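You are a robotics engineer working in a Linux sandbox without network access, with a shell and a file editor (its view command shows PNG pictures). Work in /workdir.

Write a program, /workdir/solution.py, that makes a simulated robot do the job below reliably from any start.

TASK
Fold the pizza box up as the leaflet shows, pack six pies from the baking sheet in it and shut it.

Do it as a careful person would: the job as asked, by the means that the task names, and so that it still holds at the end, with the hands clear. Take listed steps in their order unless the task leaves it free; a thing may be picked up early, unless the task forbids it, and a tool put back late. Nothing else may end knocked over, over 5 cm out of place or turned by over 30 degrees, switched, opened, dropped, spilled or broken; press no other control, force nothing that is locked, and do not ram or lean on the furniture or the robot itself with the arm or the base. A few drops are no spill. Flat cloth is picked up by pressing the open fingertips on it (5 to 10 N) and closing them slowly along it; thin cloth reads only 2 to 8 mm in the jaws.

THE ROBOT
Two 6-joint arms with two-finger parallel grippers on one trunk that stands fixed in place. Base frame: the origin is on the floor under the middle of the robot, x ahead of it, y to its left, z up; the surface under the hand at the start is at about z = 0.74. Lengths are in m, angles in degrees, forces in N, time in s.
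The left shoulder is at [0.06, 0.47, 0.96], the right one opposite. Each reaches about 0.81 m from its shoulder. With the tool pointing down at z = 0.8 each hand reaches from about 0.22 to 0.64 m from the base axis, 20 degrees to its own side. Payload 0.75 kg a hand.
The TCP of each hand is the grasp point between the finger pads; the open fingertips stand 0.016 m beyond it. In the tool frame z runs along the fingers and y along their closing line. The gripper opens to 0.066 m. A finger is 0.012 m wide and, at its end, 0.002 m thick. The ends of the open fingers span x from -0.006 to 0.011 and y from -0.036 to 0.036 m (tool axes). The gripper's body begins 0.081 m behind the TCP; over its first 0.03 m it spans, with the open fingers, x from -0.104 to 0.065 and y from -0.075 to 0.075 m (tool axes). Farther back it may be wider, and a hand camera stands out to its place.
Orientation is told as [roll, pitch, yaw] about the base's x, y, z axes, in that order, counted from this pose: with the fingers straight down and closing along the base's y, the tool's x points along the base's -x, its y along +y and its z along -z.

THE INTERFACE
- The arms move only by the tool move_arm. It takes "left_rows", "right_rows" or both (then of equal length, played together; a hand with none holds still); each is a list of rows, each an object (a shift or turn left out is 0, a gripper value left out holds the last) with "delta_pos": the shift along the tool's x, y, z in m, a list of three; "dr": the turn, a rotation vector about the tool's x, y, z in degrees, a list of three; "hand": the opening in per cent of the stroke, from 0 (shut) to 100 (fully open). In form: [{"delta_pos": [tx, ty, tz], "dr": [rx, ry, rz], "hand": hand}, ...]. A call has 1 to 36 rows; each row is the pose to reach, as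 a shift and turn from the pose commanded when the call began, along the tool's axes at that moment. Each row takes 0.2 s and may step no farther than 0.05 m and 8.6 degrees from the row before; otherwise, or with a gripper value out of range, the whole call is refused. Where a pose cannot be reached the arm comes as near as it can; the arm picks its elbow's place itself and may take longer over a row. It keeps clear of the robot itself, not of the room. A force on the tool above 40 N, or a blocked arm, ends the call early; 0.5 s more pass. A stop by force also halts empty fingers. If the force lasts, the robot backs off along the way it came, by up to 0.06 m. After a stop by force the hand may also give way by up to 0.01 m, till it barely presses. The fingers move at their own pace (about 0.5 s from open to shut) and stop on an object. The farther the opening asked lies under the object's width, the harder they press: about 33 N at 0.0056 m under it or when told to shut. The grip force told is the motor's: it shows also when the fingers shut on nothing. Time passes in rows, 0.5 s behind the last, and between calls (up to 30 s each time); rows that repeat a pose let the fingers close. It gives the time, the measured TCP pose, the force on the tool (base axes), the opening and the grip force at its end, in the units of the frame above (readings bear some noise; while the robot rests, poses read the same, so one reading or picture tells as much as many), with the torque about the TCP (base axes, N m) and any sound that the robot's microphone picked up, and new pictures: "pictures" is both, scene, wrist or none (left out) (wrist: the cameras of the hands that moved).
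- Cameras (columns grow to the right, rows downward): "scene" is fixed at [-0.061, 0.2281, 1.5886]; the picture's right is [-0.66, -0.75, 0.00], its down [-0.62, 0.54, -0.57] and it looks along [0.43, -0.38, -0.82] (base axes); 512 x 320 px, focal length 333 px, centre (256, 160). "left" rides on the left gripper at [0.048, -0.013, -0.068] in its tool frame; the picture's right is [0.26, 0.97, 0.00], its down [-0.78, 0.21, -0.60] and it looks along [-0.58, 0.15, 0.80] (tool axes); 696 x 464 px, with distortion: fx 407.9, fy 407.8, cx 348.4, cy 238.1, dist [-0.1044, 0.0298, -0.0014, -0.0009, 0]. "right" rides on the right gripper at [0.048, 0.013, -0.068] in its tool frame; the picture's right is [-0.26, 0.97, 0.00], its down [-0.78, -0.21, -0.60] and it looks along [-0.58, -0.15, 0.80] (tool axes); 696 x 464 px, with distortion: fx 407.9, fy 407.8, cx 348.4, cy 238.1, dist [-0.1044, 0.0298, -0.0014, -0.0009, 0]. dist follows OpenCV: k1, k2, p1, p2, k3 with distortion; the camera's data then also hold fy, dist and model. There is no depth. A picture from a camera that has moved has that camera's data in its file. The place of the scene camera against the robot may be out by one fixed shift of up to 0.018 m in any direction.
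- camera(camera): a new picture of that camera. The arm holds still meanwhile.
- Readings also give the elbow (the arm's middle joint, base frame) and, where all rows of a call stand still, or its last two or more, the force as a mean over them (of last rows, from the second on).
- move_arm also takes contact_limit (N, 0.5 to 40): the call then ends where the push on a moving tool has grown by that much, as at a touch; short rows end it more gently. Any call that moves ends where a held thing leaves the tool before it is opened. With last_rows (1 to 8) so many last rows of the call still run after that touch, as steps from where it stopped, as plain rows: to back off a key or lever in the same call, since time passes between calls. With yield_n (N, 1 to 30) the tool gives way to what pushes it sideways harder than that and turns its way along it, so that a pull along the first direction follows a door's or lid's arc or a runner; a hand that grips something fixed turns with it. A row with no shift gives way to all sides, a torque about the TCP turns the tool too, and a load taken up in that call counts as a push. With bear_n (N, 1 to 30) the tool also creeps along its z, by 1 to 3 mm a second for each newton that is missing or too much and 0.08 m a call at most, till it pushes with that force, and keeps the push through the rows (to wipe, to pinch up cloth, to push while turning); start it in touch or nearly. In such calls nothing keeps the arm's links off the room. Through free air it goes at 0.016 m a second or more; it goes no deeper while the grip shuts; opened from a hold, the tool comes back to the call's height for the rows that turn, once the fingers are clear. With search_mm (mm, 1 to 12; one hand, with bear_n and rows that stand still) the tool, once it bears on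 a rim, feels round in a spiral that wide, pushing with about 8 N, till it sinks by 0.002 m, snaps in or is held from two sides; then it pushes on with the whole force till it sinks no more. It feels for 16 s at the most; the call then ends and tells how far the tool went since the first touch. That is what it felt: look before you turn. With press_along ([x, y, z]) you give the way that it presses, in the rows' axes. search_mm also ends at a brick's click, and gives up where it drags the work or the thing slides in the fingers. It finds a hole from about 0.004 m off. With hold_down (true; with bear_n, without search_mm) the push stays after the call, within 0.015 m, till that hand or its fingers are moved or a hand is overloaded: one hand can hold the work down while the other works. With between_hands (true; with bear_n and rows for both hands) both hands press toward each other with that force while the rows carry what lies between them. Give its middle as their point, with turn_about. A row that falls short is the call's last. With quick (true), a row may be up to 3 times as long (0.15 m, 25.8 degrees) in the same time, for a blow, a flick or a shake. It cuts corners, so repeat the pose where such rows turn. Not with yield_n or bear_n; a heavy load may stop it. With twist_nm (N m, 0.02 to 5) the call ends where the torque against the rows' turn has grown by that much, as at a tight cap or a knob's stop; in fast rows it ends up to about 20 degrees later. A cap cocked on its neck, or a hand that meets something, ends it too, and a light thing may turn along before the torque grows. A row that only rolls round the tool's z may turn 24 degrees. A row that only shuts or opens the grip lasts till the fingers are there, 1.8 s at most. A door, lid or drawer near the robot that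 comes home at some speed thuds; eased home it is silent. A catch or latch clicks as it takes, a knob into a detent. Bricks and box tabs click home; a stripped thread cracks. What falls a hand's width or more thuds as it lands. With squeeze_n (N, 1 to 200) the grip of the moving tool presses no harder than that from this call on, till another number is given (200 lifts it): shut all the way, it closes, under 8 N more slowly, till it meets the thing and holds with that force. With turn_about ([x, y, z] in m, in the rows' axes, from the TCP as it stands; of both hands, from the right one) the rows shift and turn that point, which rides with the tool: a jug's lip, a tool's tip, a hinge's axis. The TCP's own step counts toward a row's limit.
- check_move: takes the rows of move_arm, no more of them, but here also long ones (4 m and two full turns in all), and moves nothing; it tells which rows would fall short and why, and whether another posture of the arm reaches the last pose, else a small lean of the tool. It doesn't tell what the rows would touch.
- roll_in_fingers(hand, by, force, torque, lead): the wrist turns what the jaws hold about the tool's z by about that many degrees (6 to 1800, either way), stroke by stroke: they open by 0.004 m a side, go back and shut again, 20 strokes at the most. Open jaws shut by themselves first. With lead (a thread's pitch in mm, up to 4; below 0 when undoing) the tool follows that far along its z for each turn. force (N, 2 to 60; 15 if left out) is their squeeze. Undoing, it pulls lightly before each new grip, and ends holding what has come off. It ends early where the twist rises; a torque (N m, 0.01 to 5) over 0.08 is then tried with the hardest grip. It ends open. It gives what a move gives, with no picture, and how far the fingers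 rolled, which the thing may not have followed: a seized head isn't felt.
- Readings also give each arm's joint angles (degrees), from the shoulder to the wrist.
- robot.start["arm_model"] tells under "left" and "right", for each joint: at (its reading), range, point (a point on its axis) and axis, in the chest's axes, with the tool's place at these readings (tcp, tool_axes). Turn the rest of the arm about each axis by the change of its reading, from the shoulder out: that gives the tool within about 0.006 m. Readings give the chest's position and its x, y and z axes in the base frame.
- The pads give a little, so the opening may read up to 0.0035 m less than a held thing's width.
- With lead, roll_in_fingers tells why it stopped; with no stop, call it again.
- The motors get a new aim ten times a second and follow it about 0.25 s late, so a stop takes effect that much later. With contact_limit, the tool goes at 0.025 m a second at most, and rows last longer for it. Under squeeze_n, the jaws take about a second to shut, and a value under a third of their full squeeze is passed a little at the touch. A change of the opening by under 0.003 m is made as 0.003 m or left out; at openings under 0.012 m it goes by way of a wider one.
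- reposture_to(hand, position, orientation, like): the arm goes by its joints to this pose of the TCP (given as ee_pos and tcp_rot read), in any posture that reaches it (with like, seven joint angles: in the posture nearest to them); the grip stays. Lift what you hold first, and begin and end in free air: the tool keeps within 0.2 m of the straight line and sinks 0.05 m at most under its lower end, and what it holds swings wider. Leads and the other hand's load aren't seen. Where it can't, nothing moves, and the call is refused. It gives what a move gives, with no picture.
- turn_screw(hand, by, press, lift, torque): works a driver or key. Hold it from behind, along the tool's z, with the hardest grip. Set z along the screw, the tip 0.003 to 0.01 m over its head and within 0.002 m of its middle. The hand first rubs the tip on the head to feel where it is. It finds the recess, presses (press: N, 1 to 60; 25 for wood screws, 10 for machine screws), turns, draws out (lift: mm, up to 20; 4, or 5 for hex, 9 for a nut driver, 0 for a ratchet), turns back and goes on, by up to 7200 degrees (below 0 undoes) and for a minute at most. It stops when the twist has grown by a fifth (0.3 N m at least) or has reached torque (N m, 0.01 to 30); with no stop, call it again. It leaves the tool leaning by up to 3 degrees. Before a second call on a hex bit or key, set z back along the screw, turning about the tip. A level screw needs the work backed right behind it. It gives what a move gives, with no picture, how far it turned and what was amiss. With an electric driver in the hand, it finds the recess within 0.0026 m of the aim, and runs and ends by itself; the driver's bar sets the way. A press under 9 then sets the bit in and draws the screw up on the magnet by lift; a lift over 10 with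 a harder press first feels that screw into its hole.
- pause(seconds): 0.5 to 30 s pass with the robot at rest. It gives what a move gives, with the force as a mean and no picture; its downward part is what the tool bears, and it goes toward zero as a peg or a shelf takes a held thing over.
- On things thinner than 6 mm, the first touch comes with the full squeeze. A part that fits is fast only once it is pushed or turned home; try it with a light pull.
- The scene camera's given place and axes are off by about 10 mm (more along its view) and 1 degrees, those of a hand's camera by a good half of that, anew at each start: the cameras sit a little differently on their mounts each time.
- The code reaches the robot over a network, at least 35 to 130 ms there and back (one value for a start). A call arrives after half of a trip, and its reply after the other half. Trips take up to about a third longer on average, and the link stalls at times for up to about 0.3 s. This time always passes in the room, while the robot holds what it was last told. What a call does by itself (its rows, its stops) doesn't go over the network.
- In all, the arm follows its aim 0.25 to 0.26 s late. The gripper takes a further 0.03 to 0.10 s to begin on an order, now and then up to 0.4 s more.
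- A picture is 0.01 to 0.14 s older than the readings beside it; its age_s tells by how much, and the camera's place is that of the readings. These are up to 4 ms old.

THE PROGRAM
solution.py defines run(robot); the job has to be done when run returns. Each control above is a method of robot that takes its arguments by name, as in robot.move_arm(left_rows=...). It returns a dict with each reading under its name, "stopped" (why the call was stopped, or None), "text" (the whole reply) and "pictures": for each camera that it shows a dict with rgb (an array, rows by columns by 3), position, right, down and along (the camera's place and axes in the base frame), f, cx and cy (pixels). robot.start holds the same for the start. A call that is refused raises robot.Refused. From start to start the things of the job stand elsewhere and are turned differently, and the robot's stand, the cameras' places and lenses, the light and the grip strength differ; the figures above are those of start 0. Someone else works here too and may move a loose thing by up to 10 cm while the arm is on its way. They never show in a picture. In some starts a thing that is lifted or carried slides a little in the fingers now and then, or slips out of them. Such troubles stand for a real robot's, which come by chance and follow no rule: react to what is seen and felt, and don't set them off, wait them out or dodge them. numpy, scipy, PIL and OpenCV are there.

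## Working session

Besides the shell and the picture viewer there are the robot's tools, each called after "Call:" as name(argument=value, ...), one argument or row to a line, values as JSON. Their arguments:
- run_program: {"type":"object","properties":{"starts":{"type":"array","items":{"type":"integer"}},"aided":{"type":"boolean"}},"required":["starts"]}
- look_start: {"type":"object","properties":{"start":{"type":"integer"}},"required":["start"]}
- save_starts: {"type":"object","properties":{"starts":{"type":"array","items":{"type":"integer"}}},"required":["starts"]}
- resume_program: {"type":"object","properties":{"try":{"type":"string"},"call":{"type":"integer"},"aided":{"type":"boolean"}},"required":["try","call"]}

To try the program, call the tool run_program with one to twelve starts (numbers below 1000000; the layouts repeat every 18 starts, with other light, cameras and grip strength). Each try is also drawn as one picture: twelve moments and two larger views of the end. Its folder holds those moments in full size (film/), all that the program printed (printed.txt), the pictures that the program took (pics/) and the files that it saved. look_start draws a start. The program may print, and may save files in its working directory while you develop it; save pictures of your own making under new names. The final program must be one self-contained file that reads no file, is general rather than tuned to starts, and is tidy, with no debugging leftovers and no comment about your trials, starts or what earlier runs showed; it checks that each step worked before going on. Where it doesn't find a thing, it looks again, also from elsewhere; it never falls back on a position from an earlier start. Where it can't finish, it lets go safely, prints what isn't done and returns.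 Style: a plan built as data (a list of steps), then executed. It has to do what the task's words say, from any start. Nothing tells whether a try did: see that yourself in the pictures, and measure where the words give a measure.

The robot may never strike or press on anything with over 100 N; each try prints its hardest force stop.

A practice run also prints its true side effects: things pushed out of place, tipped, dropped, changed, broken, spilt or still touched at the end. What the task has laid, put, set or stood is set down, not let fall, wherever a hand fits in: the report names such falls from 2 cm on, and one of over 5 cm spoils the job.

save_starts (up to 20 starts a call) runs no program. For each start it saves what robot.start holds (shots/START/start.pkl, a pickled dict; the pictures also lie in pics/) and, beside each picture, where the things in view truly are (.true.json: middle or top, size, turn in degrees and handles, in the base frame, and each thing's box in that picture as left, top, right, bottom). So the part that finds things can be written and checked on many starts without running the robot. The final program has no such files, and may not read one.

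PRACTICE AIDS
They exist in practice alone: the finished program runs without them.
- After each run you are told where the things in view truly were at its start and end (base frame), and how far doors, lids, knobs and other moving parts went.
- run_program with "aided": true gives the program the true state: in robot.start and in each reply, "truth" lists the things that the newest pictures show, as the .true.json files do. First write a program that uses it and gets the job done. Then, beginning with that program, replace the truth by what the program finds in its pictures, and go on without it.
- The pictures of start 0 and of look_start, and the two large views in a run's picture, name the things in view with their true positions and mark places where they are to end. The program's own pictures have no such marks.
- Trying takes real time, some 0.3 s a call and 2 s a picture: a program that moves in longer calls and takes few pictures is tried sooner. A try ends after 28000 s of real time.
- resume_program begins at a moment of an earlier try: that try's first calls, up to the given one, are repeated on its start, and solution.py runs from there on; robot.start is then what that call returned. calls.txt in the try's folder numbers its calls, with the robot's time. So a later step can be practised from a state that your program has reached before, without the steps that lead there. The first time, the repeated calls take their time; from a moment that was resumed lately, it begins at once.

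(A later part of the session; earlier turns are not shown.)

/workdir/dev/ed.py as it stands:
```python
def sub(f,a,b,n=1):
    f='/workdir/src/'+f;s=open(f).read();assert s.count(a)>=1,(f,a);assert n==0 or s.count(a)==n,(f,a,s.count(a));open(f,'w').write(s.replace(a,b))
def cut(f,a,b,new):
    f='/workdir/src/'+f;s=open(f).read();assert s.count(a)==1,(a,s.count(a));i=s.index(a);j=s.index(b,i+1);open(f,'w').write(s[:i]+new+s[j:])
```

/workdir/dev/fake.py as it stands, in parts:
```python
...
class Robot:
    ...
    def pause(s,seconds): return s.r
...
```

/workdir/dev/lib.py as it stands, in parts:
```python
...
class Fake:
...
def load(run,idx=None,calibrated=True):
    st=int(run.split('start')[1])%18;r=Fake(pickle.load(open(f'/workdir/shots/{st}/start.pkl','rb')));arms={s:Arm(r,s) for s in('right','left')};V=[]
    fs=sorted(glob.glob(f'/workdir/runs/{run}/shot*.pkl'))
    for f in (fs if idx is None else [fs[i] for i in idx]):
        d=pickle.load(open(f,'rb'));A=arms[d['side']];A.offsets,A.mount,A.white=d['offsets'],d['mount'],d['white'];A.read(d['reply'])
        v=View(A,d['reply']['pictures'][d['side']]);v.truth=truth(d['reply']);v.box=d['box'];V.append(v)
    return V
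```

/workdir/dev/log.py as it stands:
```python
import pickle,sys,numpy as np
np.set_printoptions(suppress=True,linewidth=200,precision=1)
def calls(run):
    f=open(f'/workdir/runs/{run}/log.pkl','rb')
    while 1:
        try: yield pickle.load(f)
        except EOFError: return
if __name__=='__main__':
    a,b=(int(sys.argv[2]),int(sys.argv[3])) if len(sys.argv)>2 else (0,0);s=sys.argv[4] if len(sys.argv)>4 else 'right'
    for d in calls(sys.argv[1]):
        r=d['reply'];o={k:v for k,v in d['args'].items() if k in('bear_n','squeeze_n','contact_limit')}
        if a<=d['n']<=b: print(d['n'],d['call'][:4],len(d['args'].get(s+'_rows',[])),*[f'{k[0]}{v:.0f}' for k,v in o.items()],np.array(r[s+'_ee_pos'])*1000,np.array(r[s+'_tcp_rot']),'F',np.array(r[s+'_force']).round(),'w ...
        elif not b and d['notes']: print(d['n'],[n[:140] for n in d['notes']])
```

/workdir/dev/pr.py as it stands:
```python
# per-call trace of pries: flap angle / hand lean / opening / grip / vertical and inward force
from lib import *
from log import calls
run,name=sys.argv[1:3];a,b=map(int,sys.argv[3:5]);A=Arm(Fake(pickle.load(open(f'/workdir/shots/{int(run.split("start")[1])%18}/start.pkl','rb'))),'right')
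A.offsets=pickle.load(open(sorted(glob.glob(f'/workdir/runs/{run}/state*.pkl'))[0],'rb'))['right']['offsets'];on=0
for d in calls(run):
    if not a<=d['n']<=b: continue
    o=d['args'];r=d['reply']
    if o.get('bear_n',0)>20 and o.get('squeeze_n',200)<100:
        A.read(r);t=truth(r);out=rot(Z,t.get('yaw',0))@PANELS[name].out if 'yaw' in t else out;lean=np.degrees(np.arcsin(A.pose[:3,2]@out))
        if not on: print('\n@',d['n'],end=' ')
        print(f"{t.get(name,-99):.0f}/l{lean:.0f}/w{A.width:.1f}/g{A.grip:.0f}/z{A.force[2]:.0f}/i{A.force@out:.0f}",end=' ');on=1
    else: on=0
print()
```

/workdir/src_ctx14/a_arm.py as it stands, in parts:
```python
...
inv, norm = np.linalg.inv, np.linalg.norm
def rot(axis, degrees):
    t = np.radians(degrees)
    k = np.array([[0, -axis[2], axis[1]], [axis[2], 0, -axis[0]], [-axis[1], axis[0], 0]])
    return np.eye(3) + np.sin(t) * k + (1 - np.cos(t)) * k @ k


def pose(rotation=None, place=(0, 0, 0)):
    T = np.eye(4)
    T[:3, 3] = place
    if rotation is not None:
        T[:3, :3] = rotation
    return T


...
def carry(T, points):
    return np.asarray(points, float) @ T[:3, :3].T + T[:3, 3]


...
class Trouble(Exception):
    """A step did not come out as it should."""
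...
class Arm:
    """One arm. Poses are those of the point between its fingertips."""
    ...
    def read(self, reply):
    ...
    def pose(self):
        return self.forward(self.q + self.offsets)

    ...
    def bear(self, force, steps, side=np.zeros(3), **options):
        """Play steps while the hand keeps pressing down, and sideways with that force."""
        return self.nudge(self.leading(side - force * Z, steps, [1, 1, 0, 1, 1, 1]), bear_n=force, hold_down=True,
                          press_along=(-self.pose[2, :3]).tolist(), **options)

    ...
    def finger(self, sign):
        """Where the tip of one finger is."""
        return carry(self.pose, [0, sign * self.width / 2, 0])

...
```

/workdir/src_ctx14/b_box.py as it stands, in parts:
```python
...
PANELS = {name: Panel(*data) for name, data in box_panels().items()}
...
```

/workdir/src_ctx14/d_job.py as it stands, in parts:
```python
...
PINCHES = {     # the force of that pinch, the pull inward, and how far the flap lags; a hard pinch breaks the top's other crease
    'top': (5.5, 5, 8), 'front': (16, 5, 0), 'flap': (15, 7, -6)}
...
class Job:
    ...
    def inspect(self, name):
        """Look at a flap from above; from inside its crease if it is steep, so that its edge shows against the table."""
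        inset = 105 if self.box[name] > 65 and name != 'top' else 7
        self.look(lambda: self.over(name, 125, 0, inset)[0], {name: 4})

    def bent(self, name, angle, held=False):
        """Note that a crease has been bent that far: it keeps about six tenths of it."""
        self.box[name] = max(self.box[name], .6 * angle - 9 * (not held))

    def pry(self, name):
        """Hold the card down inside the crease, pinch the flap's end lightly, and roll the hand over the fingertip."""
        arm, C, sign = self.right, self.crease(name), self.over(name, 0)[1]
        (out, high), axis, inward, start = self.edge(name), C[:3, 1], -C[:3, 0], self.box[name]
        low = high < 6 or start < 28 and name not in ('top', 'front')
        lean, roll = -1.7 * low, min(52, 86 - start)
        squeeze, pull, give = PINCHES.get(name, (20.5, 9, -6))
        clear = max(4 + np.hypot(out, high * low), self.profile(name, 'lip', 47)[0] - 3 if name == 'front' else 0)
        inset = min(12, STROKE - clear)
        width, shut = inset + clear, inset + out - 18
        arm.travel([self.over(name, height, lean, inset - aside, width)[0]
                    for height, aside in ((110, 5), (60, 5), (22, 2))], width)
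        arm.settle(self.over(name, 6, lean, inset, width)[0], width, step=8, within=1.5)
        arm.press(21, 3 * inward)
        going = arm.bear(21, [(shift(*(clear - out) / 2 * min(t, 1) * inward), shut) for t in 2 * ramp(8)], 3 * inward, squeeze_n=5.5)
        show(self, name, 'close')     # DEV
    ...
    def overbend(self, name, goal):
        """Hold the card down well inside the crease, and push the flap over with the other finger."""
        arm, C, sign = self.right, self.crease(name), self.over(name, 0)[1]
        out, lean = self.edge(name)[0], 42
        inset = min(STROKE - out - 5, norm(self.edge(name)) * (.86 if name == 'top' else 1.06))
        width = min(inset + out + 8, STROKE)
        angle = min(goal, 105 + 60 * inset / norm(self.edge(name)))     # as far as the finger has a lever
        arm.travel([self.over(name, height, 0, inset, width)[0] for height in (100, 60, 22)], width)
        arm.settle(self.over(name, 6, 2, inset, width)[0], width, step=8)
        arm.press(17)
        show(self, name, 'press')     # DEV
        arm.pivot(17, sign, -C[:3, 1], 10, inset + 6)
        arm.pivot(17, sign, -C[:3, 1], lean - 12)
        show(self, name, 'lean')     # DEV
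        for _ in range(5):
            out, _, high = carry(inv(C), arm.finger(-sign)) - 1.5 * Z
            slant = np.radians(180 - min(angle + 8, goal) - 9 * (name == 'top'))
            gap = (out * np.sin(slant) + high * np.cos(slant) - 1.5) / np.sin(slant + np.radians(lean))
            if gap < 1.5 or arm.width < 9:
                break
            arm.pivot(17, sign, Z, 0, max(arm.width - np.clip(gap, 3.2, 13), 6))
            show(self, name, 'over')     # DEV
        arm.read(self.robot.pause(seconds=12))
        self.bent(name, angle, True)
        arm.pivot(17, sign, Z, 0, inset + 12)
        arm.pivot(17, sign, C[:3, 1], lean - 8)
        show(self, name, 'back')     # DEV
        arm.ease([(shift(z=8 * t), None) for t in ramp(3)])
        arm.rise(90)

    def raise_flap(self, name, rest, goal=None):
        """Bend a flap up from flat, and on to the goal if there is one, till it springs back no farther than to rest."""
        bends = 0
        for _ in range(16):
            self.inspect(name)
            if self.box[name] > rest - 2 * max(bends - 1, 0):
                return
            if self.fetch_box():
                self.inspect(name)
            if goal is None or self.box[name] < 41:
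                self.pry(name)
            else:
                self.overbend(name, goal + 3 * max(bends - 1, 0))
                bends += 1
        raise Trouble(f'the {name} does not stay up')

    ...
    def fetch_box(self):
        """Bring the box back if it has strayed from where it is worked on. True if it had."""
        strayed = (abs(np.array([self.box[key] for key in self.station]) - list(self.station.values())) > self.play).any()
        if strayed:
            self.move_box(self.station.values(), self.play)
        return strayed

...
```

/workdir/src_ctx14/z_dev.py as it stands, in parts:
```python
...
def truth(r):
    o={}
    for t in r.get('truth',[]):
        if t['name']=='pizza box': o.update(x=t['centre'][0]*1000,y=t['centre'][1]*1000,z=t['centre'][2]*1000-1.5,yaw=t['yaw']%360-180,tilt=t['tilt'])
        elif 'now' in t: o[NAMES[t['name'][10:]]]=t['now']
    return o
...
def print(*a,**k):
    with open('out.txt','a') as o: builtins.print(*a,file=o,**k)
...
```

```bash
cd /workdir; awk '/== raise_flap far side/{p=1} p{print} /== move_box \(398/{if(p)exit}' runs/079_start59/out.txt | cut -c1-130 | head -48; grep "^==" runs/079_start59/out.txt | head -6; cd dev; python3 pr.py 079_start59 'far side' 30 330
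```

```text
== raise_flap far side 87 153 @ 57 22:15
 look19 sh0.64 ov0.99 at 364,-285,15 err[ 4.1  4.8 -0.3  0.6] far side=0/0.1
   close in -9,3.4 out 54,1.4 l-2 F9,4,18 w63 g7 d-4,-5,-1 a0.0 
   roll in -6,3.7 out 38,9.4 l8 F5,-1,28 w44 g0 d-7,-6,-1 a0.0 
 look20 sh0.64 ov0.98 at 365,-284,15 err[5.4 3.6 0.7 1.2] far side=0/0.0
   close in -8,3.6 out 54,1.2 l-2 F13,7,20 w62 g7 d-6,-5,-1 a0.0 
   roll in -1,4.0 out 42,11.5 l10 F8,1,26 w43 g0 d-14,-8,-0 a0.0 
 look21 sh0.62 ov0.98 at 358,-287,16 err[ 4.2  3.8 -0.1  0.3] far side=0/0.0
   close in -8,3.5 out 55,1.3 l-2 F12,6,21 w63 g4 d-5,-4,-0 a0.2 
   roll in 0,3.7 out 43,9.1 l7 F9,2,27 w43 g0 d-13,-8,-0 a0.0 
 look22 sh0.61 ov0.98 at 350,-292,17 err[4.8 3.5 0.2 0.4] far side=0/0.0
   close in -8,3.5 out 55,1.8 l-2 F9,5,20 w63 g7 d-5,-3,-0 a0.0 
   roll in -4,3.7 out 39,7.3 l5 F4,-1,28 w44 g0 d-8,-5,-0 a0.1 
 look23 sh0.61 ov0.99 at 348,-292,18 err[4.1 3.5 0.  0.9] far side=0/0.1
   close in -9,3.5 out 54,0.9 l-2 F12,7,21 w64 g4 d-5,-4,-1 a0.2 
   roll in 1,3.9 out 43,9.0 l7 F10,3,25 w42 g0 d-14,-8,0 a0.0 
 look24 sh0.60 ov0.98 at 339,-296,19 err[4.1 4.1 0.5 1. ] far side=0/0.0
   close in -6,3.5 out 54,0.8 l-3 F8,3,21 w60 g4 d-5,-4,0 a-0.0 
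   roll in 0,4.0 out 42,11.6 l10 F10,3,22 w43 g0 d-11,-8,0 a0.0 
 look25 sh0.60 ov0.98 at 333,-299,20 err[4.3 3.3 0.1 0.4] far side=1/0.0
   close in -8,3.5 out 54,1.2 l-2 F11,7,22 w62 g7 d-4,-3,-0 a0.0 
   roll in -1,3.8 out 42,9.2 l7 F8,2,26 w43 g0 d-12,-8,-0 a0.1 
 look26 sh0.62 ov0.98 at 327,-303,22 err[4.4 3.2 0.  0.7] far side=0/0.1
   close in -7,3.7 out 54,1.3 l-2 F11,6,19 w61 g6 d-5,-3,-1 a-0.0 
   # 205 stopped in row 2 (right hand): the force on the tool passed its limit 
   roll in -1,3.7 out 58,3.8 l0 F-3,-3,0 w59 g0 d-12,-8,0 a1.0  the force on the tool passed 
 look27 sh0.61 ov0.99 at 318,-308,23 err[3.5 3.1 0.2 0.5] far side=2/1.0
   close in -9,3.7 out 54,0.9 l-3 F8,5,20 w64 g4 d-3,-3,-1 a1.0 
   roll in -4,3.6 out 40,6.8 l4 F4,-0,30 w44 g0 d-10,-6,-1 a0.6 
 look28 sh0.63 ov0.99 at 315,-310,23 err[ 5.1  3.4 -0.3  0.9] far side=1/0.6
   close in -8,3.6 out 54,1.0 l-2 F9,5,19 w62 g7 d-5,-3,-1 a0.5 
   roll in -3,3.7 out 42,7.0 l4 F6,0,30 w44 g0 d-12,-7,0 a0.7 
 look29 sh0.63 ov0.99 at 310,-312,23 err[4.9 3.2 0.1 0.4] far side=0/0.7
   close in -2,3.6 out 55,2.0 l-2 F5,3,17 w57 g7 d-5,-3,-0 a0.7 
   # 264 stopped in row 2 (right hand): the force on the tool passed its limit 
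   roll in -1,4.1 out 50,15.5 l13 F-4,-1,1 w52 g0 d-7,-4,-0 a0.9  the force on the tool passed 
 look30 sh0.64 ov0.99 at 305,-314,24 err[ 4.3  2.9 -0.1  0.7] far side=3/0.9
 look31 sh0.58 ov1.00 at 305,-315,24 err[ 4.3  1.8 -1.   1.1]
   slide in -70,3.5 out -70,3.5 l0 F-9,-3,14 w0 g23 d54,10,-2 a0.9 
 look32 sh0.59 ov1.00 at 363,-302,23 err[ 4.5  3.1 -0.9  1.2]
 look33 sh0.62 ov0.98 at 364,-301,23 err[5.  3.9 0.1 1.1] far side=0/0.9
   close in -8,3.6 out 54,1.2 l-2 F12,7,22 w62 g5 d-6,-4,-1 a1.0 
   roll in 1,3.6 out 44,6.4 l4 F6,3,27 w43 g0 d-14,-10,1 a3.2 
 look34 sh0.61 ov0.98 at 357,-306,25 err[ 4.7  3.5 -0.1  0.5] far side=3/3.2
   close in -8,3.6 out 55,0.9 l-2 F10,6,19 w63 g7 d-6,-4,-1 a3.0 
   roll in 0,4.1 out 40,17.7 l19 F10,2,23 w42 g0 d-15,-10,0 a7.1 
 look35 sh0.60 ov0.98 at 350,-308,26 err[ 4.2  4.  -0.2  1.1] far side=8/7.1
   close in -8,3.7 out 53,1.6 l-2 F12,8,19 w61 g7 d-5,-4,-1 a7.2 
== survey @ 0 22:13
== move_box (368, -300, -2) (60, 45, 90) @ 29 22:14
== raise_flap far side 87 153 @ 57 22:15
== move_box (398, -320, 1) (23, 45, 10) @ 516 22:33
== raise_flap near side 87 153 @ 526 22:33
== fold_ear far back ear in @ 710 22:41

@ 70 0/l-2/w63.1/g7/z18/i10 -0/l-2/w63.2/g4/z20/i5 3/l-0/w62.8/g8/z22/i16 6/l3/w62.3/g18/z23/i16 10/l6/w62.1/g18/z22/i16 0/l8/w43.6/g0/z28/i5 
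@ 88 0/l-2/w61.7/g7/z20/i14 -0/l-3/w61.7/g3/z18/i5 2/l-1/w61.0/g7/z24/i16 5/l2/w57.1/g19/z23/i14 8/l5/w56.9/g18/z22/i14 12/l8/w56.8/g18/z22/i14 0/l10/w42.9/g0/z26/i8 
@ 107 0/l-2/w63.4/g4/z21/i13 -0/l-3/w63.1/g4/z20/i2 2/l-1/w60.2/g7/z23/i17 4/l2/w56.4/g19/z24/i15 8/l5/w56.3/g18/z22/i17 0/l7/w43.0/g0/z27/i9 
@ 127 0/l-2/w62.7/g7/z20/i10 -0/l-2/w62.7/g3/z20/i5 3/l-0/w62.3/g9/z21/i15 6/l3/w62.1/g18/z24/i15 0/l5/w43.7/g0/z28/i3 
@ 147 0/l-2/w63.8/g4/z21/i14 0/l-3/w64.0/g5/z18/i9 2/l-1/w61.4/g6/z25/i18 4/l2/w56.7/g18/z22/i16 8/l5/w56.6/g18/z23/i17 0/l7/w42.3/g0/z25/i11 
@ 165 -0/l-3/w60.2/g4/z21/i9 -0/l-3/w60.3/g4/z18/i8 2/l-0/w59.3/g6/z21/i17 5/l2/w56.4/g18/z23/i15 8/l5/w56.2/g19/z23/i14 12/l8/w56.2/g17/z20/i15 0/l10/w42.8/g0/z22/i10 
@ 184 0/l-2/w62.4/g7/z22/i13 -0/l-3/w62.5/g4/z20/i8 2/l-0/w61.2/g9/z24/i15 4/l2/w57.3/g17/z22/i15 8/l5/w57.1/g20/z23/i14 0/l7/w42.6/g0/z26/i9 
@ 202 -0/l-2/w61.4/g6/z19/i12 -0/l-2/w61.2/g3/z21/i8 2/l-1/w60.5/g7/z22/i17 1/l0/w58.8/g0/z0/i-4 
@ 220 1/l-3/w63.8/g4/z20/i10 1/l-3/w63.8/g4/z21/i10 3/l-1/w62.7/g6/z22/i17 7/l2/w62.3/g19/z21/i16 1/l4/w43.7/g0/z30/i4 
@ 237 0/l-2/w62.0/g7/z19/i10 0/l-3/w62.1/g4/z21/i11 2/l-1/w60.8/g6/z23/i16 6/l2/w60.5/g19/z23/i15 1/l4/w44.3/g0/z30/i6 
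@ 257 1/l-2/w57.3/g7/z17/i6 -0/l-3/w57.5/g4/z21/i-0 2/l-1/w57.1/g9/z21/i13 6/l3/w56.8/g19/z24/i13 10/l6/w56.7/g18/z20/i14 13/l9/w56.6/g18/z22/i13 16/l12/w56.3/g17/z22/i15 1/l13/w52.4/g0/z1/i-4 
@ 292 1/l-2/w62.5/g5/z22/i14 1/l-3/w62.1/g4/z18/i7 3/l-1/w60.1/g8/z23/i19 6/l2/w59.2/g17/z22/i15 3/l4/w43.2/g0/z27/i6 
@ 309 3/l-2/w62.7/g7/z19/i11 3/l-2/w62.7/g4/z22/i10 5/l-1/w61.5/g6/z22/i17 9/l2/w61.2/g18/z21/i17 11/l5/w57.7/g20/z26/i13 15/l8/w57.5/g19/z21/i16 18/l11/w57.3/g18/z21/i14 23/l15/w56.9/g17/z22/i15 7/l19/w41.6/g0/z23/i9 
@ 330 7/l-2/w60.8/g7/z19/i14 
```

```bash
cd /workdir/dev; cat > dip.py <<'E'
# per pry from flat: load share on the fingers at close / dip, and how far it got
from lib import *
from log import calls
import re
rows=[]
for run in sorted(p.split('/')[-1] for p in glob.glob('/workdir/runs/079_*')):
    txt=open(f'/workdir/runs/{run}/out.txt').read()
    marks=sorted((int(m[2]),m[1]) for m in re.finditer(r'== (.*) @ (\d+)',txt))
    A=Arm(Fake(pickle.load(open(f'/workdir/shots/{int(run.split("start")[1])%18}/start.pkl','rb'))),'right')
    A.offsets=pickle.load(open(sorted(glob.glob(f'/workdir/runs/{run}/state*.pkl'))[0],'rb'))['right']['offsets'];t={};cur=None;prev=None
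    for d in calls(run):
        t.update(truth(d['reply']));step=[m for n,m in marks if n<d['n']][-1]
        m=re.match(r'raise_flap (.*?) \d',step);o=d['args'];r=d['reply']
        if not m or 'right_ee_pos' not in r: continue
        name=m[1];A.read(r);out=rot(Z,t['yaw'])@PANELS[name].out;ax=np.cross(Z,out)
        M=np.array(r['right_moment'])*1000+np.cross(-16*A.pose[:3,2],A.force)
        i,u=sorted((A.finger(s) for s in(1,-1)),key=lambda p:p@out)
        rec=dict(a=t[name],lean=np.degrees(np.arcsin(A.pose[:3,2]@out)),w=A.width,g=A.grip,z=A.force[2],i=A.force@out,arm=-(M@ax)/max(A.force[2],3),zi=i[2]-740,zo=u[2]-740,stop=bool(r['stopped']),t=r['t'])
        if o.get('bear_n',0)>20 and o.get('squeeze_n',200)<100:
            if cur is None: cur=[prev];rows.append((run,name,cur))
            cur.append(rec)
        else: cur=None
        prev=rec
pickle.dump(rows,open('dip.pkl','wb'))
E
python3 dip.py; python3 - <<'E'
import pickle,numpy as np
rows=pickle.load(open('/workdir/dev/dip.pkl','rb'))
from itertools import groupby
for (run,name),g in groupby(rows,key=lambda r:r[:2]):
    g=[c for _,_,c in g if c[0]['a']<4 and len(c)>3]
    if 'side' not in name or not g: continue
    print(run[9:],name[:4],'arm press/close/dip %.0f %.0f %.0f'%tuple(np.mean([c[k]['arm'] for c in g]) for k in(0,1,2)),'dz %.1f %.1f'%tuple(np.mean([c[k]['zo']-c[k]['zi'] for c in g]) for k in(1,2)),'a-l %.1f %.1f'%tuple(np.mean([c[k]['a']-c[2]['a']-(c[k]['lean']-c[2]['lean']) for c in g if len(c)>k+1] or [9]) for k in(3,4)),'i %.0f'%np.mean([c[3]['i'] for c in g]),'max',[round(max(x['a'] for x in c)) for c in g])
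E
```

```text
54 far  arm press/close/dip -25 -47 -17 dz -2.5 -2.7 a-l 0.6 1.5 i 13 max [30]
54 near arm press/close/dip -23 -38 2 dz -2.5 -2.9 a-l 0.6 1.4 i 11 max [14, 14, 14, 16, 21]
55 far  arm press/close/dip -32 -42 19 dz -2.2 -3.1 a-l 0.5 1.2 i 14 max [10, 6, 23]
55 near arm press/close/dip -33 -41 30 dz -2.0 -2.8 a-l 0.4 0.9 i 11 max [17, 22]
56 far  arm press/close/dip -41 -43 -2 dz -2.6 -2.7 a-l 0.5 1.0 i 14 max [22]
56 near arm press/close/dip -37 -45 8 dz -2.6 -2.9 a-l 0.7 1.4 i 9 max [29]
57 far  arm press/close/dip -38 -44 2 dz -1.5 -3.1 a-l 0.3 1.1 i 14 max [33]
57 near arm press/close/dip -14 -41 35 dz -2.1 -2.7 a-l 0.2 0.5 i 12 max [9, 6, 12, 33]
58 far  arm press/close/dip -34 -40 -6 dz -2.3 -2.7 a-l 0.4 1.1 i 11 max [28]
58 near arm press/close/dip -26 -39 21 dz -2.1 -2.6 a-l 0.4 0.7 i 7 max [50]
59 far  arm press/close/dip -33 -35 15 dz -2.3 -2.8 a-l 0.3 0.5 i 16 max [10, 12, 8, 6, 8, 12, 8, 2, 7, 6, 16, 6, 23]
59 near arm press/close/dip -35 -44 17 dz -2.0 -2.9 a-l 0.5 1.2 i 12 max [28]
62 far  arm press/close/dip -48 -29 -8 dz -2.3 -2.5 a-l 0.5 1.0 i 11 max [23]
62 near arm press/close/dip -26 -39 -16 dz -2.3 -2.6 a-l 0.6 1.2 i 9 max [23]
66 far  arm press/close/dip -35 -37 32 dz -2.2 -2.5 a-l 0.4 1.0 i 10 max [22]
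66 near arm press/close/dip -35 -40 -18 dz -1.9 -3.1 a-l 0.5 1.0 i 9 max [23]
67 far  arm press/close/dip -47 -26 -4 dz -2.0 -2.5 a-l 0.4 0.9 i 13 max [22]
67 near arm press/close/dip -29 -40 -13 dz -2.0 -3.1 a-l 0.5 1.3 i 9 max [23]
68 far  arm press/close/dip -31 -46 0 dz -2.0 -2.5 a-l 0.3 0.7 i 12 max [21]
68 near arm press/close/dip -43 -38 15 dz -1.8 -3.0 a-l 0.4 1.0 i 9 max [27]
69 far  arm press/close/dip -38 -43 1 dz -2.0 -2.6 a-l 0.5 1.1 i 15 max [14, 10, 14, 28]
69 near arm press/close/dip -36 -38 30 dz -1.9 -2.9 a-l 0.5 1.0 i 8 max [28]
71 far  arm press/close/dip -45 -44 -17 dz -2.0 -2.7 a-l 0.4 1.1 i 13 max [28]
71 near arm press/close/dip -31 -42 -22 dz -2.2 -3.0 a-l 0.6 1.3 i 11 max [14, 14, 14, 14, 15, 19, 16]
```

```bash
cd /workdir/dev; sed -i "s|glob.glob('/workdir/runs/079_\*')|glob.glob('/workdir/runs/07[6789]_*')|" dip.py; python3 dip.py; python3 - <<'E'
import pickle,numpy as np
rows=pickle.load(open('/workdir/dev/dip.pkl','rb'))
from itertools import groupby
for R in('076','077','078','079'):
  for kind in('side','wing'):
    out=[]
    for (run,name),g in groupby([r for r in rows if r[0][:3]==R],key=lambda r:r[:2]):
        if kind not in name: continue
        g=[c for _,_,c in g];mx=[max(x['a'] for x in c) for c in g]
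        n=next((k+1 for k,m in enumerate(mx) if m>40),len(mx));out.append('%d(%.0f)'%(n,mx[0]))
    print(R,kind,' '.join(out))
# max angle vs effective squeeze, from flat
D=[]
for run,name,c in rows:
    if 'side' in name and c[0]['a']<3 and len(c)>4 and not any(x['stop'] for x in c[:-1]):
        good=[x for x in c[4:] if x['g']>3 and x['a']<20]
        if good: D.append((np.mean([x['g'] for x in good]),np.mean([x['i'] for x in good]),np.mean([x['z'] for x in good]),c[2]['arm'],min(max(x['a'] for x in c),35)))
D=np.array(D);print(len(D))
for k,n,b in((0,'g',[0,12,14,16,17.5,30]),(1,'i',[-9,7,9,11,13,15,30]),(3,'arm',[-99,-25,-10,5,20,99])):
    print(n,[(lo,int(m.sum()),round(D[m,4].mean(),1)) for lo,hi in zip(b,b[1:]) for m in[(D[:,k]>=lo)&(D[:,k]<hi)] if m.any()])
print(np.linalg.lstsq(np.c_[D[:,:4],np.ones(len(D))],D[:,4],rcond=None)[0])
E
```

```text
076 side 1(59) 2(33) 4(24) 1(51) 1(51) 1(47) 3(33) 2(28) 1(50)
076 wing 2(18) 16(0) 2(37) 5(14) 1(44) 2(38) 2(19) 16(1) 2(38) 7(0) 2(38)
077 side 2(35) 7(19) 1(52) 4(14) 1(57) 1(59) 2(22) 1(58) 2(22) 13(23) 3(22) 2(17) 4(14) 1(48) 2(37) 1(49) 4(15) 4(11) 2(31) 7(11) 2(27) 7(14) 2(38) 3(29)
077 wing 2(28) 2(39) 1(54) 1(51) 1(60) 1(63) 2(38) 3(14) 2(19) 2(35) 2(36) 1(60) 2(39) 1(59) 2(23) 1(48) 2(38) 2(40) 1(45) 2(36) 2(30) 2(32)
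078 side 12(2) 11(3) 3(9) 5(11)
078 wing 2(37) 2(18) 2(15) 2(29)
079 side 2(30) 8(14) 5(10) 6(17) 2(22) 2(29) 2(33) 6(9) 2(28) 1(50) 14(10) 4(28) 2(23) 9(23) 2(22) 6(23) 3(22) 10(23) 2(21) 2(27) 5(14) 3(28) 2(28) 9(14)
079 wing 2(29) 2(28) 2(32) 3(26) 2(24) 2(36) 3(31) 1(43) 2(24) 2(25) 3(17) 2(25) 2(22) 2(24) 2(29) 2(33) 2(30) 2(34) 2(29) 2(30)
117
g [(12, 2, np.float64(24.6)), (14, 60, np.float64(22.1)), (16, 11, np.float64(20.1)), (17.5, 44, np.float64(17.2))]
i [(7, 2, np.float64(34.0)), (9, 6, np.float64(24.6)), (11, 24, np.float64(26.6)), (13, 67, np.float64(18.5)), (15, 18, np.float64(14.4))]
arm [(-99, 2, np.float64(16.6)), (-25, 28, np.float64(17.4)), (-10, 25, np.float64(19.6)), (5, 18, np.float64(21.9)), (20, 44, np.float64(21.7))]
[-1.07715958e+00 -2.57955201e+00 -6.67868488e-02  1.01451748e-01
  7.40824986e+01]
```

```bash
cd /workdir; for d in src_ctx11 src_ctx12 src_ctx13; do echo "--- $d"; grep -n -A3 "^PINCHES" $d/d_job.py; awk '/def pry/{p=1} /def let_go/{p=0} p' $d/d_job.py | grep -v DEV | sed -n '5,32p' | cut -c1-170; done | head -110
```

```text
--- src_ctx11
8:PINCHES = {     # the force of that pinch, and how far the flap lags behind the hand; a hard one breaks the top's other crease
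9-    'top': (5.5, 8), 'front': (16, 0), 'far side': (16.5, -6), 'near side': (16.5, -6)}
10-
11-ROLL = [    # the inner fingertip out from the front crease and its height, the opening, the push, and how far the box slides
        lean, roll = -1.7 if high < 6 else 0, min(52, 86 - start)
        squeeze, give = PINCHES.get(name, (14, -6))
        squeeze *= (1, 1.15, 1.3, 1.45)[self.slips[name] % 4]
        clear = max(out + 4, self.profile(name, 'lip', 47)[0] - 3 if name == 'front' else 0)
        inset = min(12, STROKE - clear)
        width, shut = inset + clear, inset + out - 18
        arm.travel([self.over(name, height, lean, inset - aside, width)[0]
                    for height, aside in ((110, 5), (60, 5), (22, 2))], width)
        arm.settle(self.over(name, 6, lean, inset, width)[0], width, step=8, within=1.5)
        arm.press(23, 3 * inward)
        arm.bear(23, [(shift(*(clear - out) / 2 * min(t, 1) * inward), shut) for t in 2 * ramp(8)], 3 * inward, squeeze_n=5.5)
        if high < 6:        # down to the table, where the outer fingertip has the whole edge to hold
            dip = np.degrees(((arm.finger(-sign) - arm.finger(sign))[2] + 3.3) / arm.width)
            arm.bear(23, [(about(arm.finger(sign), axis, max(dip, 0)), None)] * 3, 3 * inward, squeeze_n=4)
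        marks = [mark for mark in (0, 3, 6, 9, 12, 15, 19, 24, 30, 37, 44) if mark < roll - 3] + [roll]
        for before, after in zip(marks, marks[1:]):
            steps = [(about(arm.finger(sign), axis, (before - after) * t), None) for t in ramp(2 + (after > 24))]
            limit = squeeze + 1.5 - 11.5 * np.sin(np.radians(before)) if before else 8.5     # leaning adds to the pinch
            if not arm.bear(23, steps, 5 * inward, squeeze_n=max(min(squeeze, limit), 5.5)):
                break
            if arm.width < shut + 2 and start < 12:
                self.slips[name] += 1
                break
            self.bent(name, start + after - give)
        else:
            arm.read(self.robot.pause(seconds=10))
            self.bent(name, start + roll - give, True)
        self.let_go(C, sign)
--- src_ctx12
8:PINCHES = {     # the force of that pinch, the pull inward, and how far the flap lags; a hard pinch breaks the top's other crease
9-    'top': (5.5, 5, 8), 'front': (16, 5, 0), 'flap': (15, 7, -6)}
10-
11-ROLL = [    # the inner fingertip out from the front crease and its height, the opening, and the push
        low = high < 6 or start < 28 and name not in ('top', 'front')
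        lean, roll = -1.7 * low, min(52, 86 - start)
        squeeze, pull, give = PINCHES.get(name, (16.5, 9, -6))
        squeeze *= 1 + .12 * min(self.slips[name], 2)
        clear = max(4 + np.hypot(out, high * low), self.profile(name, 'lip', 47)[0] - 3 if name == 'front' else 0)
        inset = min(12, STROKE - clear)
        width, shut = inset + clear, inset + out - 18
        arm.travel([self.over(name, height, lean, inset - aside, width)[0]
                    for height, aside in ((110, 5), (60, 5), (22, 2))], width)
        arm.settle(self.over(name, 6, lean, inset, width)[0], width, step=8, within=1.5)
        arm.press(21, 3 * inward)
        going = arm.bear(21, [(shift(*(clear - out) / 2 * min(t, 1) * inward), shut) for t in 2 * ramp(8)], 3 * inward, squeeze_n=5.5)
        if going and low:       # down to the table, where the outer fingertip has the whole edge to hold
            dip = np.degrees(((arm.finger(-sign) - arm.finger(sign))[2] + 3.3) / arm.width)
            going = arm.bear(21, [(about(arm.finger(sign), axis, max(dip, 0)), None)] * 3, 5 * inward, squeeze_n=4)
        marks = [mark for mark in (0, 3, 6, 9, 12, 15, 19, 24, 30, 37, 44) if mark < roll - 3] + [roll]
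        for before, after in zip(marks, marks[1:]):
            drag = .8 * inward * (pull > 5 and start < 20 and after < 35)
            steps = [(shift(*drag * t) @ about(arm.finger(sign), axis, (before - after) * t), None) for t in ramp(2 + (after > 24))]
            limit = squeeze + 1.5 - 11.5 * np.sin(np.radians(before)) if before else 8.5     # leaning adds to the pinch
            if not (going and arm.bear(22, steps, (pull if start < 20 else 5) * inward, squeeze_n=max(min(squeeze, limit), 5.5))):
                break
            if arm.width < shut + 2 and start < 12:
                self.slips[name] += 1
                self.box[name] = max(start, .6 * (start + before) - 9)
                break
            self.bent(name, start + after - give)
        else:
--- src_ctx13
10:PINCHES = {     # the force of that pinch, the pull inward, and how far the flap lags; a hard pinch breaks the top's other crease
11-    'top': (5.5, 5, 8), 'front': (16, 5, 0), 'flap': (15, 7, -6)}
12-
13-ROLL = [    # the inner fingertip out from the front crease and its height, the opening, and the push
        low = high < 6 or start < 28 and name not in ('top', 'front')
        lean, roll = -1.7 * low, min(52, 86 - start)
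        squeeze, pull, give = PINCHES.get(name, (16.5, 9, -6))
        squeeze *= 1 + .12 * min(self.slips[name], 2)
        clear = max(4 + np.hypot(out, high * low), self.profile(name, 'lip', 47)[0] - 3 if name == 'front' else 0)
        inset = min(12, STROKE - clear)
        width, shut = inset + clear, inset + out - 18
        arm.travel([self.over(name, height, lean, inset - aside, width)[0]
                    for height, aside in ((110, 5), (60, 5), (22, 2))], width)
        arm.settle(self.over(name, 6, lean, inset, width)[0], width, step=8, within=1.5)
        arm.press(21, 3 * inward)
        going = arm.bear(21, [(shift(*(clear - out) / 2 * min(t, 1) * inward), shut) for t in 2 * ramp(8)], 3 * inward, squeeze_n=5.5)
        if going and low:       # down to the table, where the outer fingertip has the whole edge to hold
            dip = np.degrees(((arm.finger(-sign) - arm.finger(sign))[2] + 3.3) / arm.width)
            going = arm.bear(21, [(about(arm.finger(sign), axis, max(dip, 0)), None)] * 3, 5 * inward, squeeze_n=4)
        marks = [mark for mark in (0, 3, 6, 9, 12, 15, 19, 24, 30, 37, 44) if mark < roll - 3] + [roll]
        for before, after in zip(marks, marks[1:]):
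            drag = inward * (1.2 * (before > 18) if name == 'top' else .8 * (pull > 5 and start < 20 and after < 35))
            steps = [(shift(*drag * t) @ about(arm.finger(sign), axis, (before - after) * t), None) for t in ramp(2 + (after > 24))]
            limit = squeeze + 1.5 - 11.5 * np.sin(np.radians(before)) if before else 8.5     # leaning adds to the pinch
            if not (going and arm.bear(22, steps, (pull if start < 20 else 5) * inward, squeeze_n=max(min(squeeze, limit), 5.5))):
                break
            if arm.width < shut + 2 and start < 12:
                self.slips[name] += 1
                self.box[name] = max(start, .6 * (start + before) - 9)
                break
            self.bent(name, start + after - give)
        else:
```

```bash
cd /workdir/dev; sed -i "s|glob.glob('/workdir/runs/07\[6789\]_\*')|glob.glob('/workdir/runs/07[56789]_*')|" dip.py; python3 dip.py; python3 - <<'E'
import pickle,numpy as np
rows=pickle.load(open('/workdir/dev/dip.pkl','rb'))
for R in('075','076','077','078','079'):
  for nm in('far side','near side','far wing','near wing','flap'):
    D=[]
    for run,name,c in rows:
        if run[:3]==R and name==nm and c[0]['a']<3 and len(c)>4:
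            good=[x for x in c[4:] if x['g']>3 and x['a']<20]
            if good: D.append((np.mean([x['g'] for x in good]),np.mean([x['i'] for x in good]),np.mean([x['z'] for x in good]),c[2]['w']-good[-1]['w'],min(max(x['a'] for x in c),40)))
    if D: D=np.array(D);print(R,nm,len(D),D.mean(0).round(1),'ok',(D[:,4]>=40).sum(),'<18:',(D[:,4]<18).sum())
E
```

```text
075 far side 1 [14.7  9.4 23.6  0.9 27.8] ok 0 <18: 0
075 near side 10 [14.9  7.2 27.5  1.4 30. ] ok 4 <18: 2
075 far wing 4 [15.8 10.1 25.3  1.  15.9] ok 0 <18: 3
075 near wing 2 [14.3 11.6 27.3  0.9 19.2] ok 0 <18: 1
076 near side 9 [14.7 11.1 26.6  1.9 35.3] ok 5 <18: 0
076 far wing 7 [15.5 17.7 23.4  2.7 32.8] ok 2 <18: 1
076 near wing 8 [16.  15.7 27.1  2.3 19.2] ok 0 <18: 4
076 flap 2 [14.3  9.1 23.8  1.4 40. ] ok 2 <18: 0
077 far side 14 [15.1 14.3 23.7  1.7 27.8] ok 2 <18: 2
077 near side 19 [15.5 13.5 26.8  1.6 24.5] ok 5 <18: 6
077 far wing 11 [14.7 16.5 23.2  2.2 33.7] ok 3 <18: 0
077 near wing 12 [14.8 14.1 26.7  1.6 35.4] ok 5 <18: 1
077 flap 10 [13.9  8.3 24.6  1.5 40. ] ok 10 <18: 0
078 far side 12 [15.3 14.2 24.7  4.1 16.9] ok 2 <18: 10
078 near side 11 [15.1 13.7 27.   1.8 12.4] ok 0 <18: 9
078 far wing 3 [14.7 17.2 23.8  2.3 30.5] ok 1 <18: 1
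078 near wing 2 [14.3 15.  25.6  1.2 23.6] ok 0 <18: 1
079 far side 27 [18.4 14.3 22.9  2.1 16. ] ok 0 <18: 16
079 near side 25 [17.8 13.6 26.9  1.6 19.7] ok 1 <18: 13
079 far wing 10 [17.5 16.4 23.5  1.8 26.8] ok 0 <18: 1
079 near wing 10 [17.8 13.6 26.3  1.8 30.2] ok 1 <18: 0
079 flap 10 [14.   7.7 24.8  1.7 40. ] ok 10 <18: 0
```

```bash
cd /workdir/dev; python3 - <<'E'
import pickle,numpy as np
np.set_printoptions(suppress=True,precision=2)
rows=pickle.load(open('/workdir/dev/dip.pkl','rb'))
for kind in('side','wing','flap'):
    D=[];seen={}
    for run,name,c in rows:
        if kind in name and c[0]['a']<3 and len(c)>4 and run[:3]!='078':
            seen[run,name]=seen.get((run,name),0)+1
            good=[x for x in c[4:8] if x['g']>3]
            if good and seen[run,name]==1: D.append((np.mean([x['g'] for x in good]),np.mean([x['i'] for x in good]),np.mean([x['z'] for x in good]),c[2]['w'],c[2]['arm'],min(max(x['a'] for x in c),40)))
    D=np.array(D);e=D[:,0]+D[:,1]/2
    b=[0,18,19.5,21,22.5,24,25.5,40]
    print(kind,[(lo,int(m.sum()),int(D[m,-1].mean()),int((D[m,-1]>=40).sum())) for lo,hi in zip(b,b[1:]) for m in[(e>=lo)&(e<hi)] if m.any()])
    X=np.c_[D[:,:-1]-D[:,:-1].mean(0),np.ones(len(D))];k=np.linalg.lstsq(X,D[:,-1],rcond=None)[0];s=(X@k-D[:,-1]).std()
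    print('  g,i,z,w,arm',k,'+-',s*np.sqrt(np.diag(np.linalg.inv(X.T@X))))
# second pries (start 4..16)
for R in('075','076','077','079'):
    D=[max(x['a'] for x in c)>40 for run,name,c in rows if run[:3]==R and ('side' in name or 'wing' in name) and 4<c[0]['a']<17]
    print(R,len(D),np.mean(D))
E
python3 pr.py 079_start71 'near side' 150 300 | cut -c1-330
```

```text
side [(0, 3, 24, 1), (18, 9, 34, 4), (19.5, 11, 29, 4), (21, 18, 29, 7), (22.5, 8, 24, 0), (24, 9, 23, 0), (25.5, 8, 16, 0)]
  g,i,z,w,arm [-1.63 -0.91 -0.59  0.19  0.19 26.96] +- [0.65 0.45 0.64 0.56 0.06 1.02]
wing [(18, 2, 13, 0), (19.5, 5, 33, 2), (21, 9, 36, 2), (22.5, 17, 30, 5), (24, 13, 27, 1), (25.5, 8, 28, 0)]
  g,i,z,w,arm [-0.92  1.3   0.01 -1.06  0.03 30.34] +- [0.71 0.92 0.73 0.75 0.07 1.11]
flap [(0, 11, 40, 11), (18, 10, 40, 10), (19.5, 1, 40, 1)]
  g,i,z,w,arm [-0. -0. -0. -0. -0. 40.] +- [0. 0. 0. 0. 0. 0.]
075 11 0.6363636363636364
076 23 0.43478260869565216
077 53 0.5094339622641509
079 74 0.5540540540540541

@ 172 0/l-2/w62.6/g6/z22/i7 -0/l-3/w62.6/g3/z23/i8 3/l-0/w62.3/g9/z26/i14 7/l3/w62.1/g19/z26/i14 11/l6/w61.9/g18/z27/i15 14/l9/w61.6/g17/z27/i15 0/l11/w43.0/g0/z12/i5 
@ 191 0/l-2/w61.6/g6/z22/i7 -0/l-3/w61.6/g3/z27/i8 3/l-0/w61.4/g10/z22/i12 6/l3/w61.2/g19/z30/i15 10/l6/w61.0/g18/z26/i14 14/l9/w60.7/g18/z28/i15 0/l11/w42.8/g0/z14/i7 
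@ 210 0/l-2/w62.3/g6/z19/i6 -0/l-3/w62.3/g3/z29/i9 3/l-0/w62.1/g9/z22/i11 7/l3/w62.1/g19/z26/i14 10/l6/w61.9/g18/z28/i16 14/l9/w61.4/g18/z26/i15 0/l12/w42.8/g0/z17/i8 
@ 229 0/l-2/w62.3/g7/z19/i6 -0/l-3/w62.3/g3/z27/i7 3/l-0/w62.1/g9/z23/i11 7/l3/w61.9/g19/z27/i14 10/l6/w61.6/g19/z26/i14 14/l9/w61.4/g18/z25/i15 0/l9/w60.5/g0/z2/i-2 
@ 248 0/l-2/w62.8/g7/z21/i6 -0/l-3/w62.8/g4/z32/i8 3/l-0/w62.8/g9/z21/i11 7/l3/w62.6/g19/z29/i15 11/l6/w62.3/g18/z26/i14 15/l9/w61.9/g19/z27/i15 1/l12/w43.0/g0/z14/i6 
@ 267 1/l-2/w63.0/g7/z20/i5 -0/l-3/w63.0/g4/z31/i7 3/l-0/w62.8/g9/z21/i11 7/l3/w62.6/g18/z28/i13 11/l6/w62.3/g18/z28/i15 15/l9/w62.1/g17/z27/i14 19/l12/w61.9/g19/z25/i15 3/l16/w43.0/g0/z16/i8 
@ 287 3/l-2/w61.4/g6/z19/i6 2/l-3/w61.6/g4/z30/i9 5/l-0/w61.4/g9/z21/i12 9/l3/w61.0/g19/z28/i15 13/l6/w60.7/g18/z25/i13 16/l9/w60.5/g18/z26/i15 4/l11/w60.0/g0/z0/i-1 
```

```bash
cd /workdir; python3 - <<'E'
import sys; sys.path.insert(0,'dev')
from ed import *
f='d_job.py'
cut(f,"PINCHES = {","\nROLL = [",
"""PINCHES = {     # the force of that pinch, the pull inward, and how far the flap lags behind the hand
    'far side': (15, 7, -6), 'near side': (15, 7, -6), 'top': (5.5, 5, 8), 'front': (16, 5, 0), 'flap': (15, 7, -6),
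    'far wing': (16.5, 9, -6), 'near wing': (16.5, 9, -6)}
""")
sub(f,"    def pry(self, name):","    def pry(self, name, firmer):")
sub(f,"        squeeze, pull, give = PINCHES.get(name, (20.5, 9, -6))\n","        squeeze, pull, give = PINCHES[name]\n        squeeze, pull = (squeeze + firmer * (pull > 5), pull) if start < 20 else (squeeze, 5)\n")
sub(f,"(arm.finger(-sign) - arm.finger(sign))[2] + 3.3)","(arm.finger(-sign) - arm.finger(sign))[2] + 3.7)")
sub(f,"""            drag = inward * (1.2 * (before > 18) if name == 'top' else .8 * (pull > 5 and start < 20 and after < 35))
""","""            drag = .8 * inward * (pull > 5 and after < 35)
            if name == 'top':       # a hard pull would break the inner wall's crease instead
                drag = 1.2 * inward * (before > 18)
                pull += np.clip(.6 * (5 + arm.force @ inward), -3, 1.5) * (before > 3 and start < 20)
""")
sub(f,"arm.bear(22, steps, (pull if start < 20 else 5) * inward, squeeze_n","arm.bear(22, steps, pull * inward, squeeze_n")
sub(f,"""        arm.read(self.robot.pause(seconds=12))
        self.bent(name, angle, True)
""","""        arm.read(self.robot.pause(seconds=12))
        out, _, high = carry(inv(C), arm.finger(-sign)) - 1.5 * Z
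        self.bent(name, np.degrees(np.arctan2(high, out)), True)
""")
cut(f,"        bends = 0\n","        raise Trouble(f'the {name} does not stay up')",
"""        bends, most = 0, 180
        for attempt in range(16):
            self.inspect(name)
            if min(self.box[name], most) > rest - 2 * max(bends - 1, 0):
                self.box[name] = min(self.box[name], most)
                return
            if self.fetch_box():
                self.inspect(name)
            self.box[name] = min(self.box[name], most)
            if goal is None or self.box[name] < 41:
                self.pry(name, (0, 0, -1.5, 1.5)[attempt % 4])
            else:
                self.overbend(name, goal + 3 * max(bends - 1, 0))
                bends, most = bends + 1, self.box[name] + 3
""")
E
grep -n "def raise_flap" -A22 src/d_job.py; grep -n "def inspect" -A6 src/d_job.py
```

```text
236:    def raise_flap(self, name, rest, goal=None):
237-        """Bend a flap up from flat, and on to the goal if there is one, till it springs back no farther than to rest."""
238-        bends, most = 0, 180
239-        for attempt in range(16):
240-            self.inspect(name)
241-            if min(self.box[name], most) > rest - 2 * max(bends - 1, 0):
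242-                self.box[name] = min(self.box[name], most)
243-                return
244-            if self.fetch_box():
245-                self.inspect(name)
246-            self.box[name] = min(self.box[name], most)
247-            if goal is None or self.box[name] < 41:
248-                self.pry(name, (0, 0, -1.5, 1.5)[attempt % 4])
249-            else:
250-                self.overbend(name, goal + 3 * max(bends - 1, 0))
251-                bends, most = bends + 1, self.box[name] + 3
252-        raise Trouble(f'the {name} does not stay up')
253-
254-    def gripping(self, name, point, lift=0., way=Y):
255-        """The right hand coming down on a standing panel, its fingertips at a point of it."""
256-        F = frames(self.box)[name]
257-        across = F[:3, 2]
258-        down = unit(across * across[2] - Z)
146:    def inspect(self, name):
147-        """Look at a flap from above; from inside its crease if it is steep, so that its edge shows against the table."""
148-        inset = 105 if self.box[name] > 65 and name != 'top' else 7
149-        self.look(lambda: self.over(name, 125, 0, inset)[0], {name: 4})
150-
151-    def bent(self, name, angle, held=False):
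152-        """Note that a crease has been bent that far: it keeps about six tenths of it."""
```

```bash
cd /workdir; grep -h "down tip\|   hold" runs/079_start*/out.txt runs/077_start*/out.txt | cut -c1-135 | sort | awk '/down/{print} /hold/{h=h" "$2":"$6}END{print h}'; grep -h "press tip" runs/079_start*/out.txt | cut -c1-120; grep -h "again" runs/079_start*/out.txt runs/077_start*/out.txt
```

```text
   down tip [-102.  -19.   59.] F [2. 3. 9.] w66 x=406 y=-237 yaw=0 tilt=0 back=87 lid=85 
   down tip [-102.  -20.   56.] F [1. 4. 4.] w66 x=403 y=-233 yaw=4 tilt=0 back=90 lid=84 near wing=88 
   down tip [-103.  -19.   56.] F [2. 3. 5.] w66 x=404 y=-226 yaw=-1 tilt=0 back=90 lid=85 near wing=88 
   down tip [-103.  -20.   53.] F [0. 2. 6.] w66 x=387 y=-228 yaw=-1 tilt=0 back=90 lid=86 near wing=88 
   down tip [-103.  -20.   53.] F [2. 3. 6.] w66 x=403 y=-230 yaw=-1 tilt=0 back=90 lid=87 near wing=88 
   down tip [-103.  -21.   53.] F [1. 2. 6.] w66 x=404 y=-226 yaw=2 tilt=0 back=90 lid=87 near wing=88 
   down tip [-103.  -21.   55.] F [1. 0. 6.] w66 x=390 y=-227 yaw=1 tilt=0 back=90 lid=84 flap=102 near wing=88 
   down tip [-103.  -21.   55.] F [1. 3. 5.] w66 x=404 y=-225 yaw=2 tilt=0 back=90 lid=84 near wing=88 
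   down tip [-103.  -22.   53.] F [1. 2. 5.] w66 x=394 y=-234 yaw=-2 tilt=0 back=88 lid=90 near wing=88 
   down tip [-103.  -22.   53.] F [3. 2. 5.] w66 x=396 y=-222 yaw=2 tilt=0 back=90 lid=86 near wing=88 
   down tip [-103.  -22.   57.] F [1. 2. 6.] w66 x=395 y=-228 yaw=1 tilt=0 back=90 lid=81 near wing=88 
   down tip [-104.  -20.   55.] F [1. 3. 7.] w66 x=407 y=-231 yaw=4 tilt=0 back=90 lid=83 near wing=88 
   down tip [-104.  -21.   53.] F [2. 2. 6.] w66 x=393 y=-230 yaw=-3 tilt=0 back=90 lid=88 near wing=88 
   down tip [-104.  -22.   52.] F [1. 2. 5.] w66 x=397 y=-241 yaw=-3 tilt=0 back=90 lid=88 near wing=88 
   down tip [-105.  -20.   57.] F [2. 0. 6.] w66 x=400 y=-232 yaw=4 tilt=0 back=90 lid=82 near wing=88 
   down tip [-106.  -20.   53.] F [2. 3. 5.] w66 x=406 y=-240 yaw=-1 tilt=0 back=87 lid=89 near wing=88 
   down tip [-106.  -23.   49.] F [0. 0. 7.] w66 x=404 y=-232 yaw=-1 tilt=0 back=90 lid=90 flap=99 near wing=88 
   down tip [-85. -26. 102.] F [ 0. -0.  6.] w66 x=415 y=-210 yaw=-2 tilt=0 back=82 lid=48 far wing=71 near wing=66 
 46:1.8 46:2.0 46:2.0 46:2.0 46:1.9 46:1.8 46:1.8 46:1.8 46:1.9 46:1.9 46:1.9 46:1.8 46:1.8 46:1.8 46:1.8 46:1.9 46:1.9 46:2.2 46:1.9 46:1.8 46:2.0 46:2.2 46:] 46:2.0 46:1.8 46:1.8 46:1.8 46:2.0 46:2.0 46:2.0 46:2.0 46:1.9 46:1.8 46:] 46:1.9 46:2.0 46:1.9 46:2.0
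   press tip [-6. 70. 30.] F [-1. -0.  2.] w0 x=469 y=-203 yaw=20 tilt=0 back=31 lid=23 far wing=71 near wing=58 
   press tip [-2. 73. 34.] F [ 0. -0.  2.] w0 x=469 y=-203 yaw=20 tilt=0 back=31 lid=23 far wing=71 near wing=58 
   press tip [-1. 70. 47.] F [ 0. -0. 10.] w0 back=90 lid=92 flap=100 far wing=99 near wing=88 
   press tip [-3. 68. 47.] F [-0. -1.  6.] w0 back=90 lid=93 flap=102 far wing=101 near wing=88 
   press tip [-3. 67. 46.] F [1. 1. 7.] w0 back=90 lid=92 flap=99 far wing=98 near wing=88 
   press tip [-5. 71. 46.] F [0. 0. 8.] w0 back=90 lid=92 flap=99 far wing=100 near wing=88 
   press tip [-3. 68. 46.] F [-2.  0. 14.] w0 back=91 lid=92 flap=101 far wing=101 near wing=88 
   press tip [-3. 68. 47.] F [ 0. -1.  7.] w0 x=387 y=-228 yaw=-1 tilt=0 lid=92 flap=100 far wing=100 near wing=88 
   press tip [-4. 68. 47.] F [-2. -1.  9.] w0 back=88 lid=94 flap=101 far wing=94 near wing=88 
   press tip [-1. 68. 47.] F [-1.  2. 11.] w0 back=88 lid=94 flap=102 far wing=101 near wing=88 
   press tip [-3. 67. 47.] F [-0. -0. 13.] w0 back=90 lid=92 flap=101 far wing=92 near wing=88 
   again: the box is not found
   again: the tabs of the front wall have not clicked home
   again: the far side does not stay up
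   again: the tabs of the front wall have not clicked home
   again: the box is not found
   again: the box is not found
   again: the tabs of the front wall have not clicked home
   again: a pose is out of reach
   again: the box is not found
```

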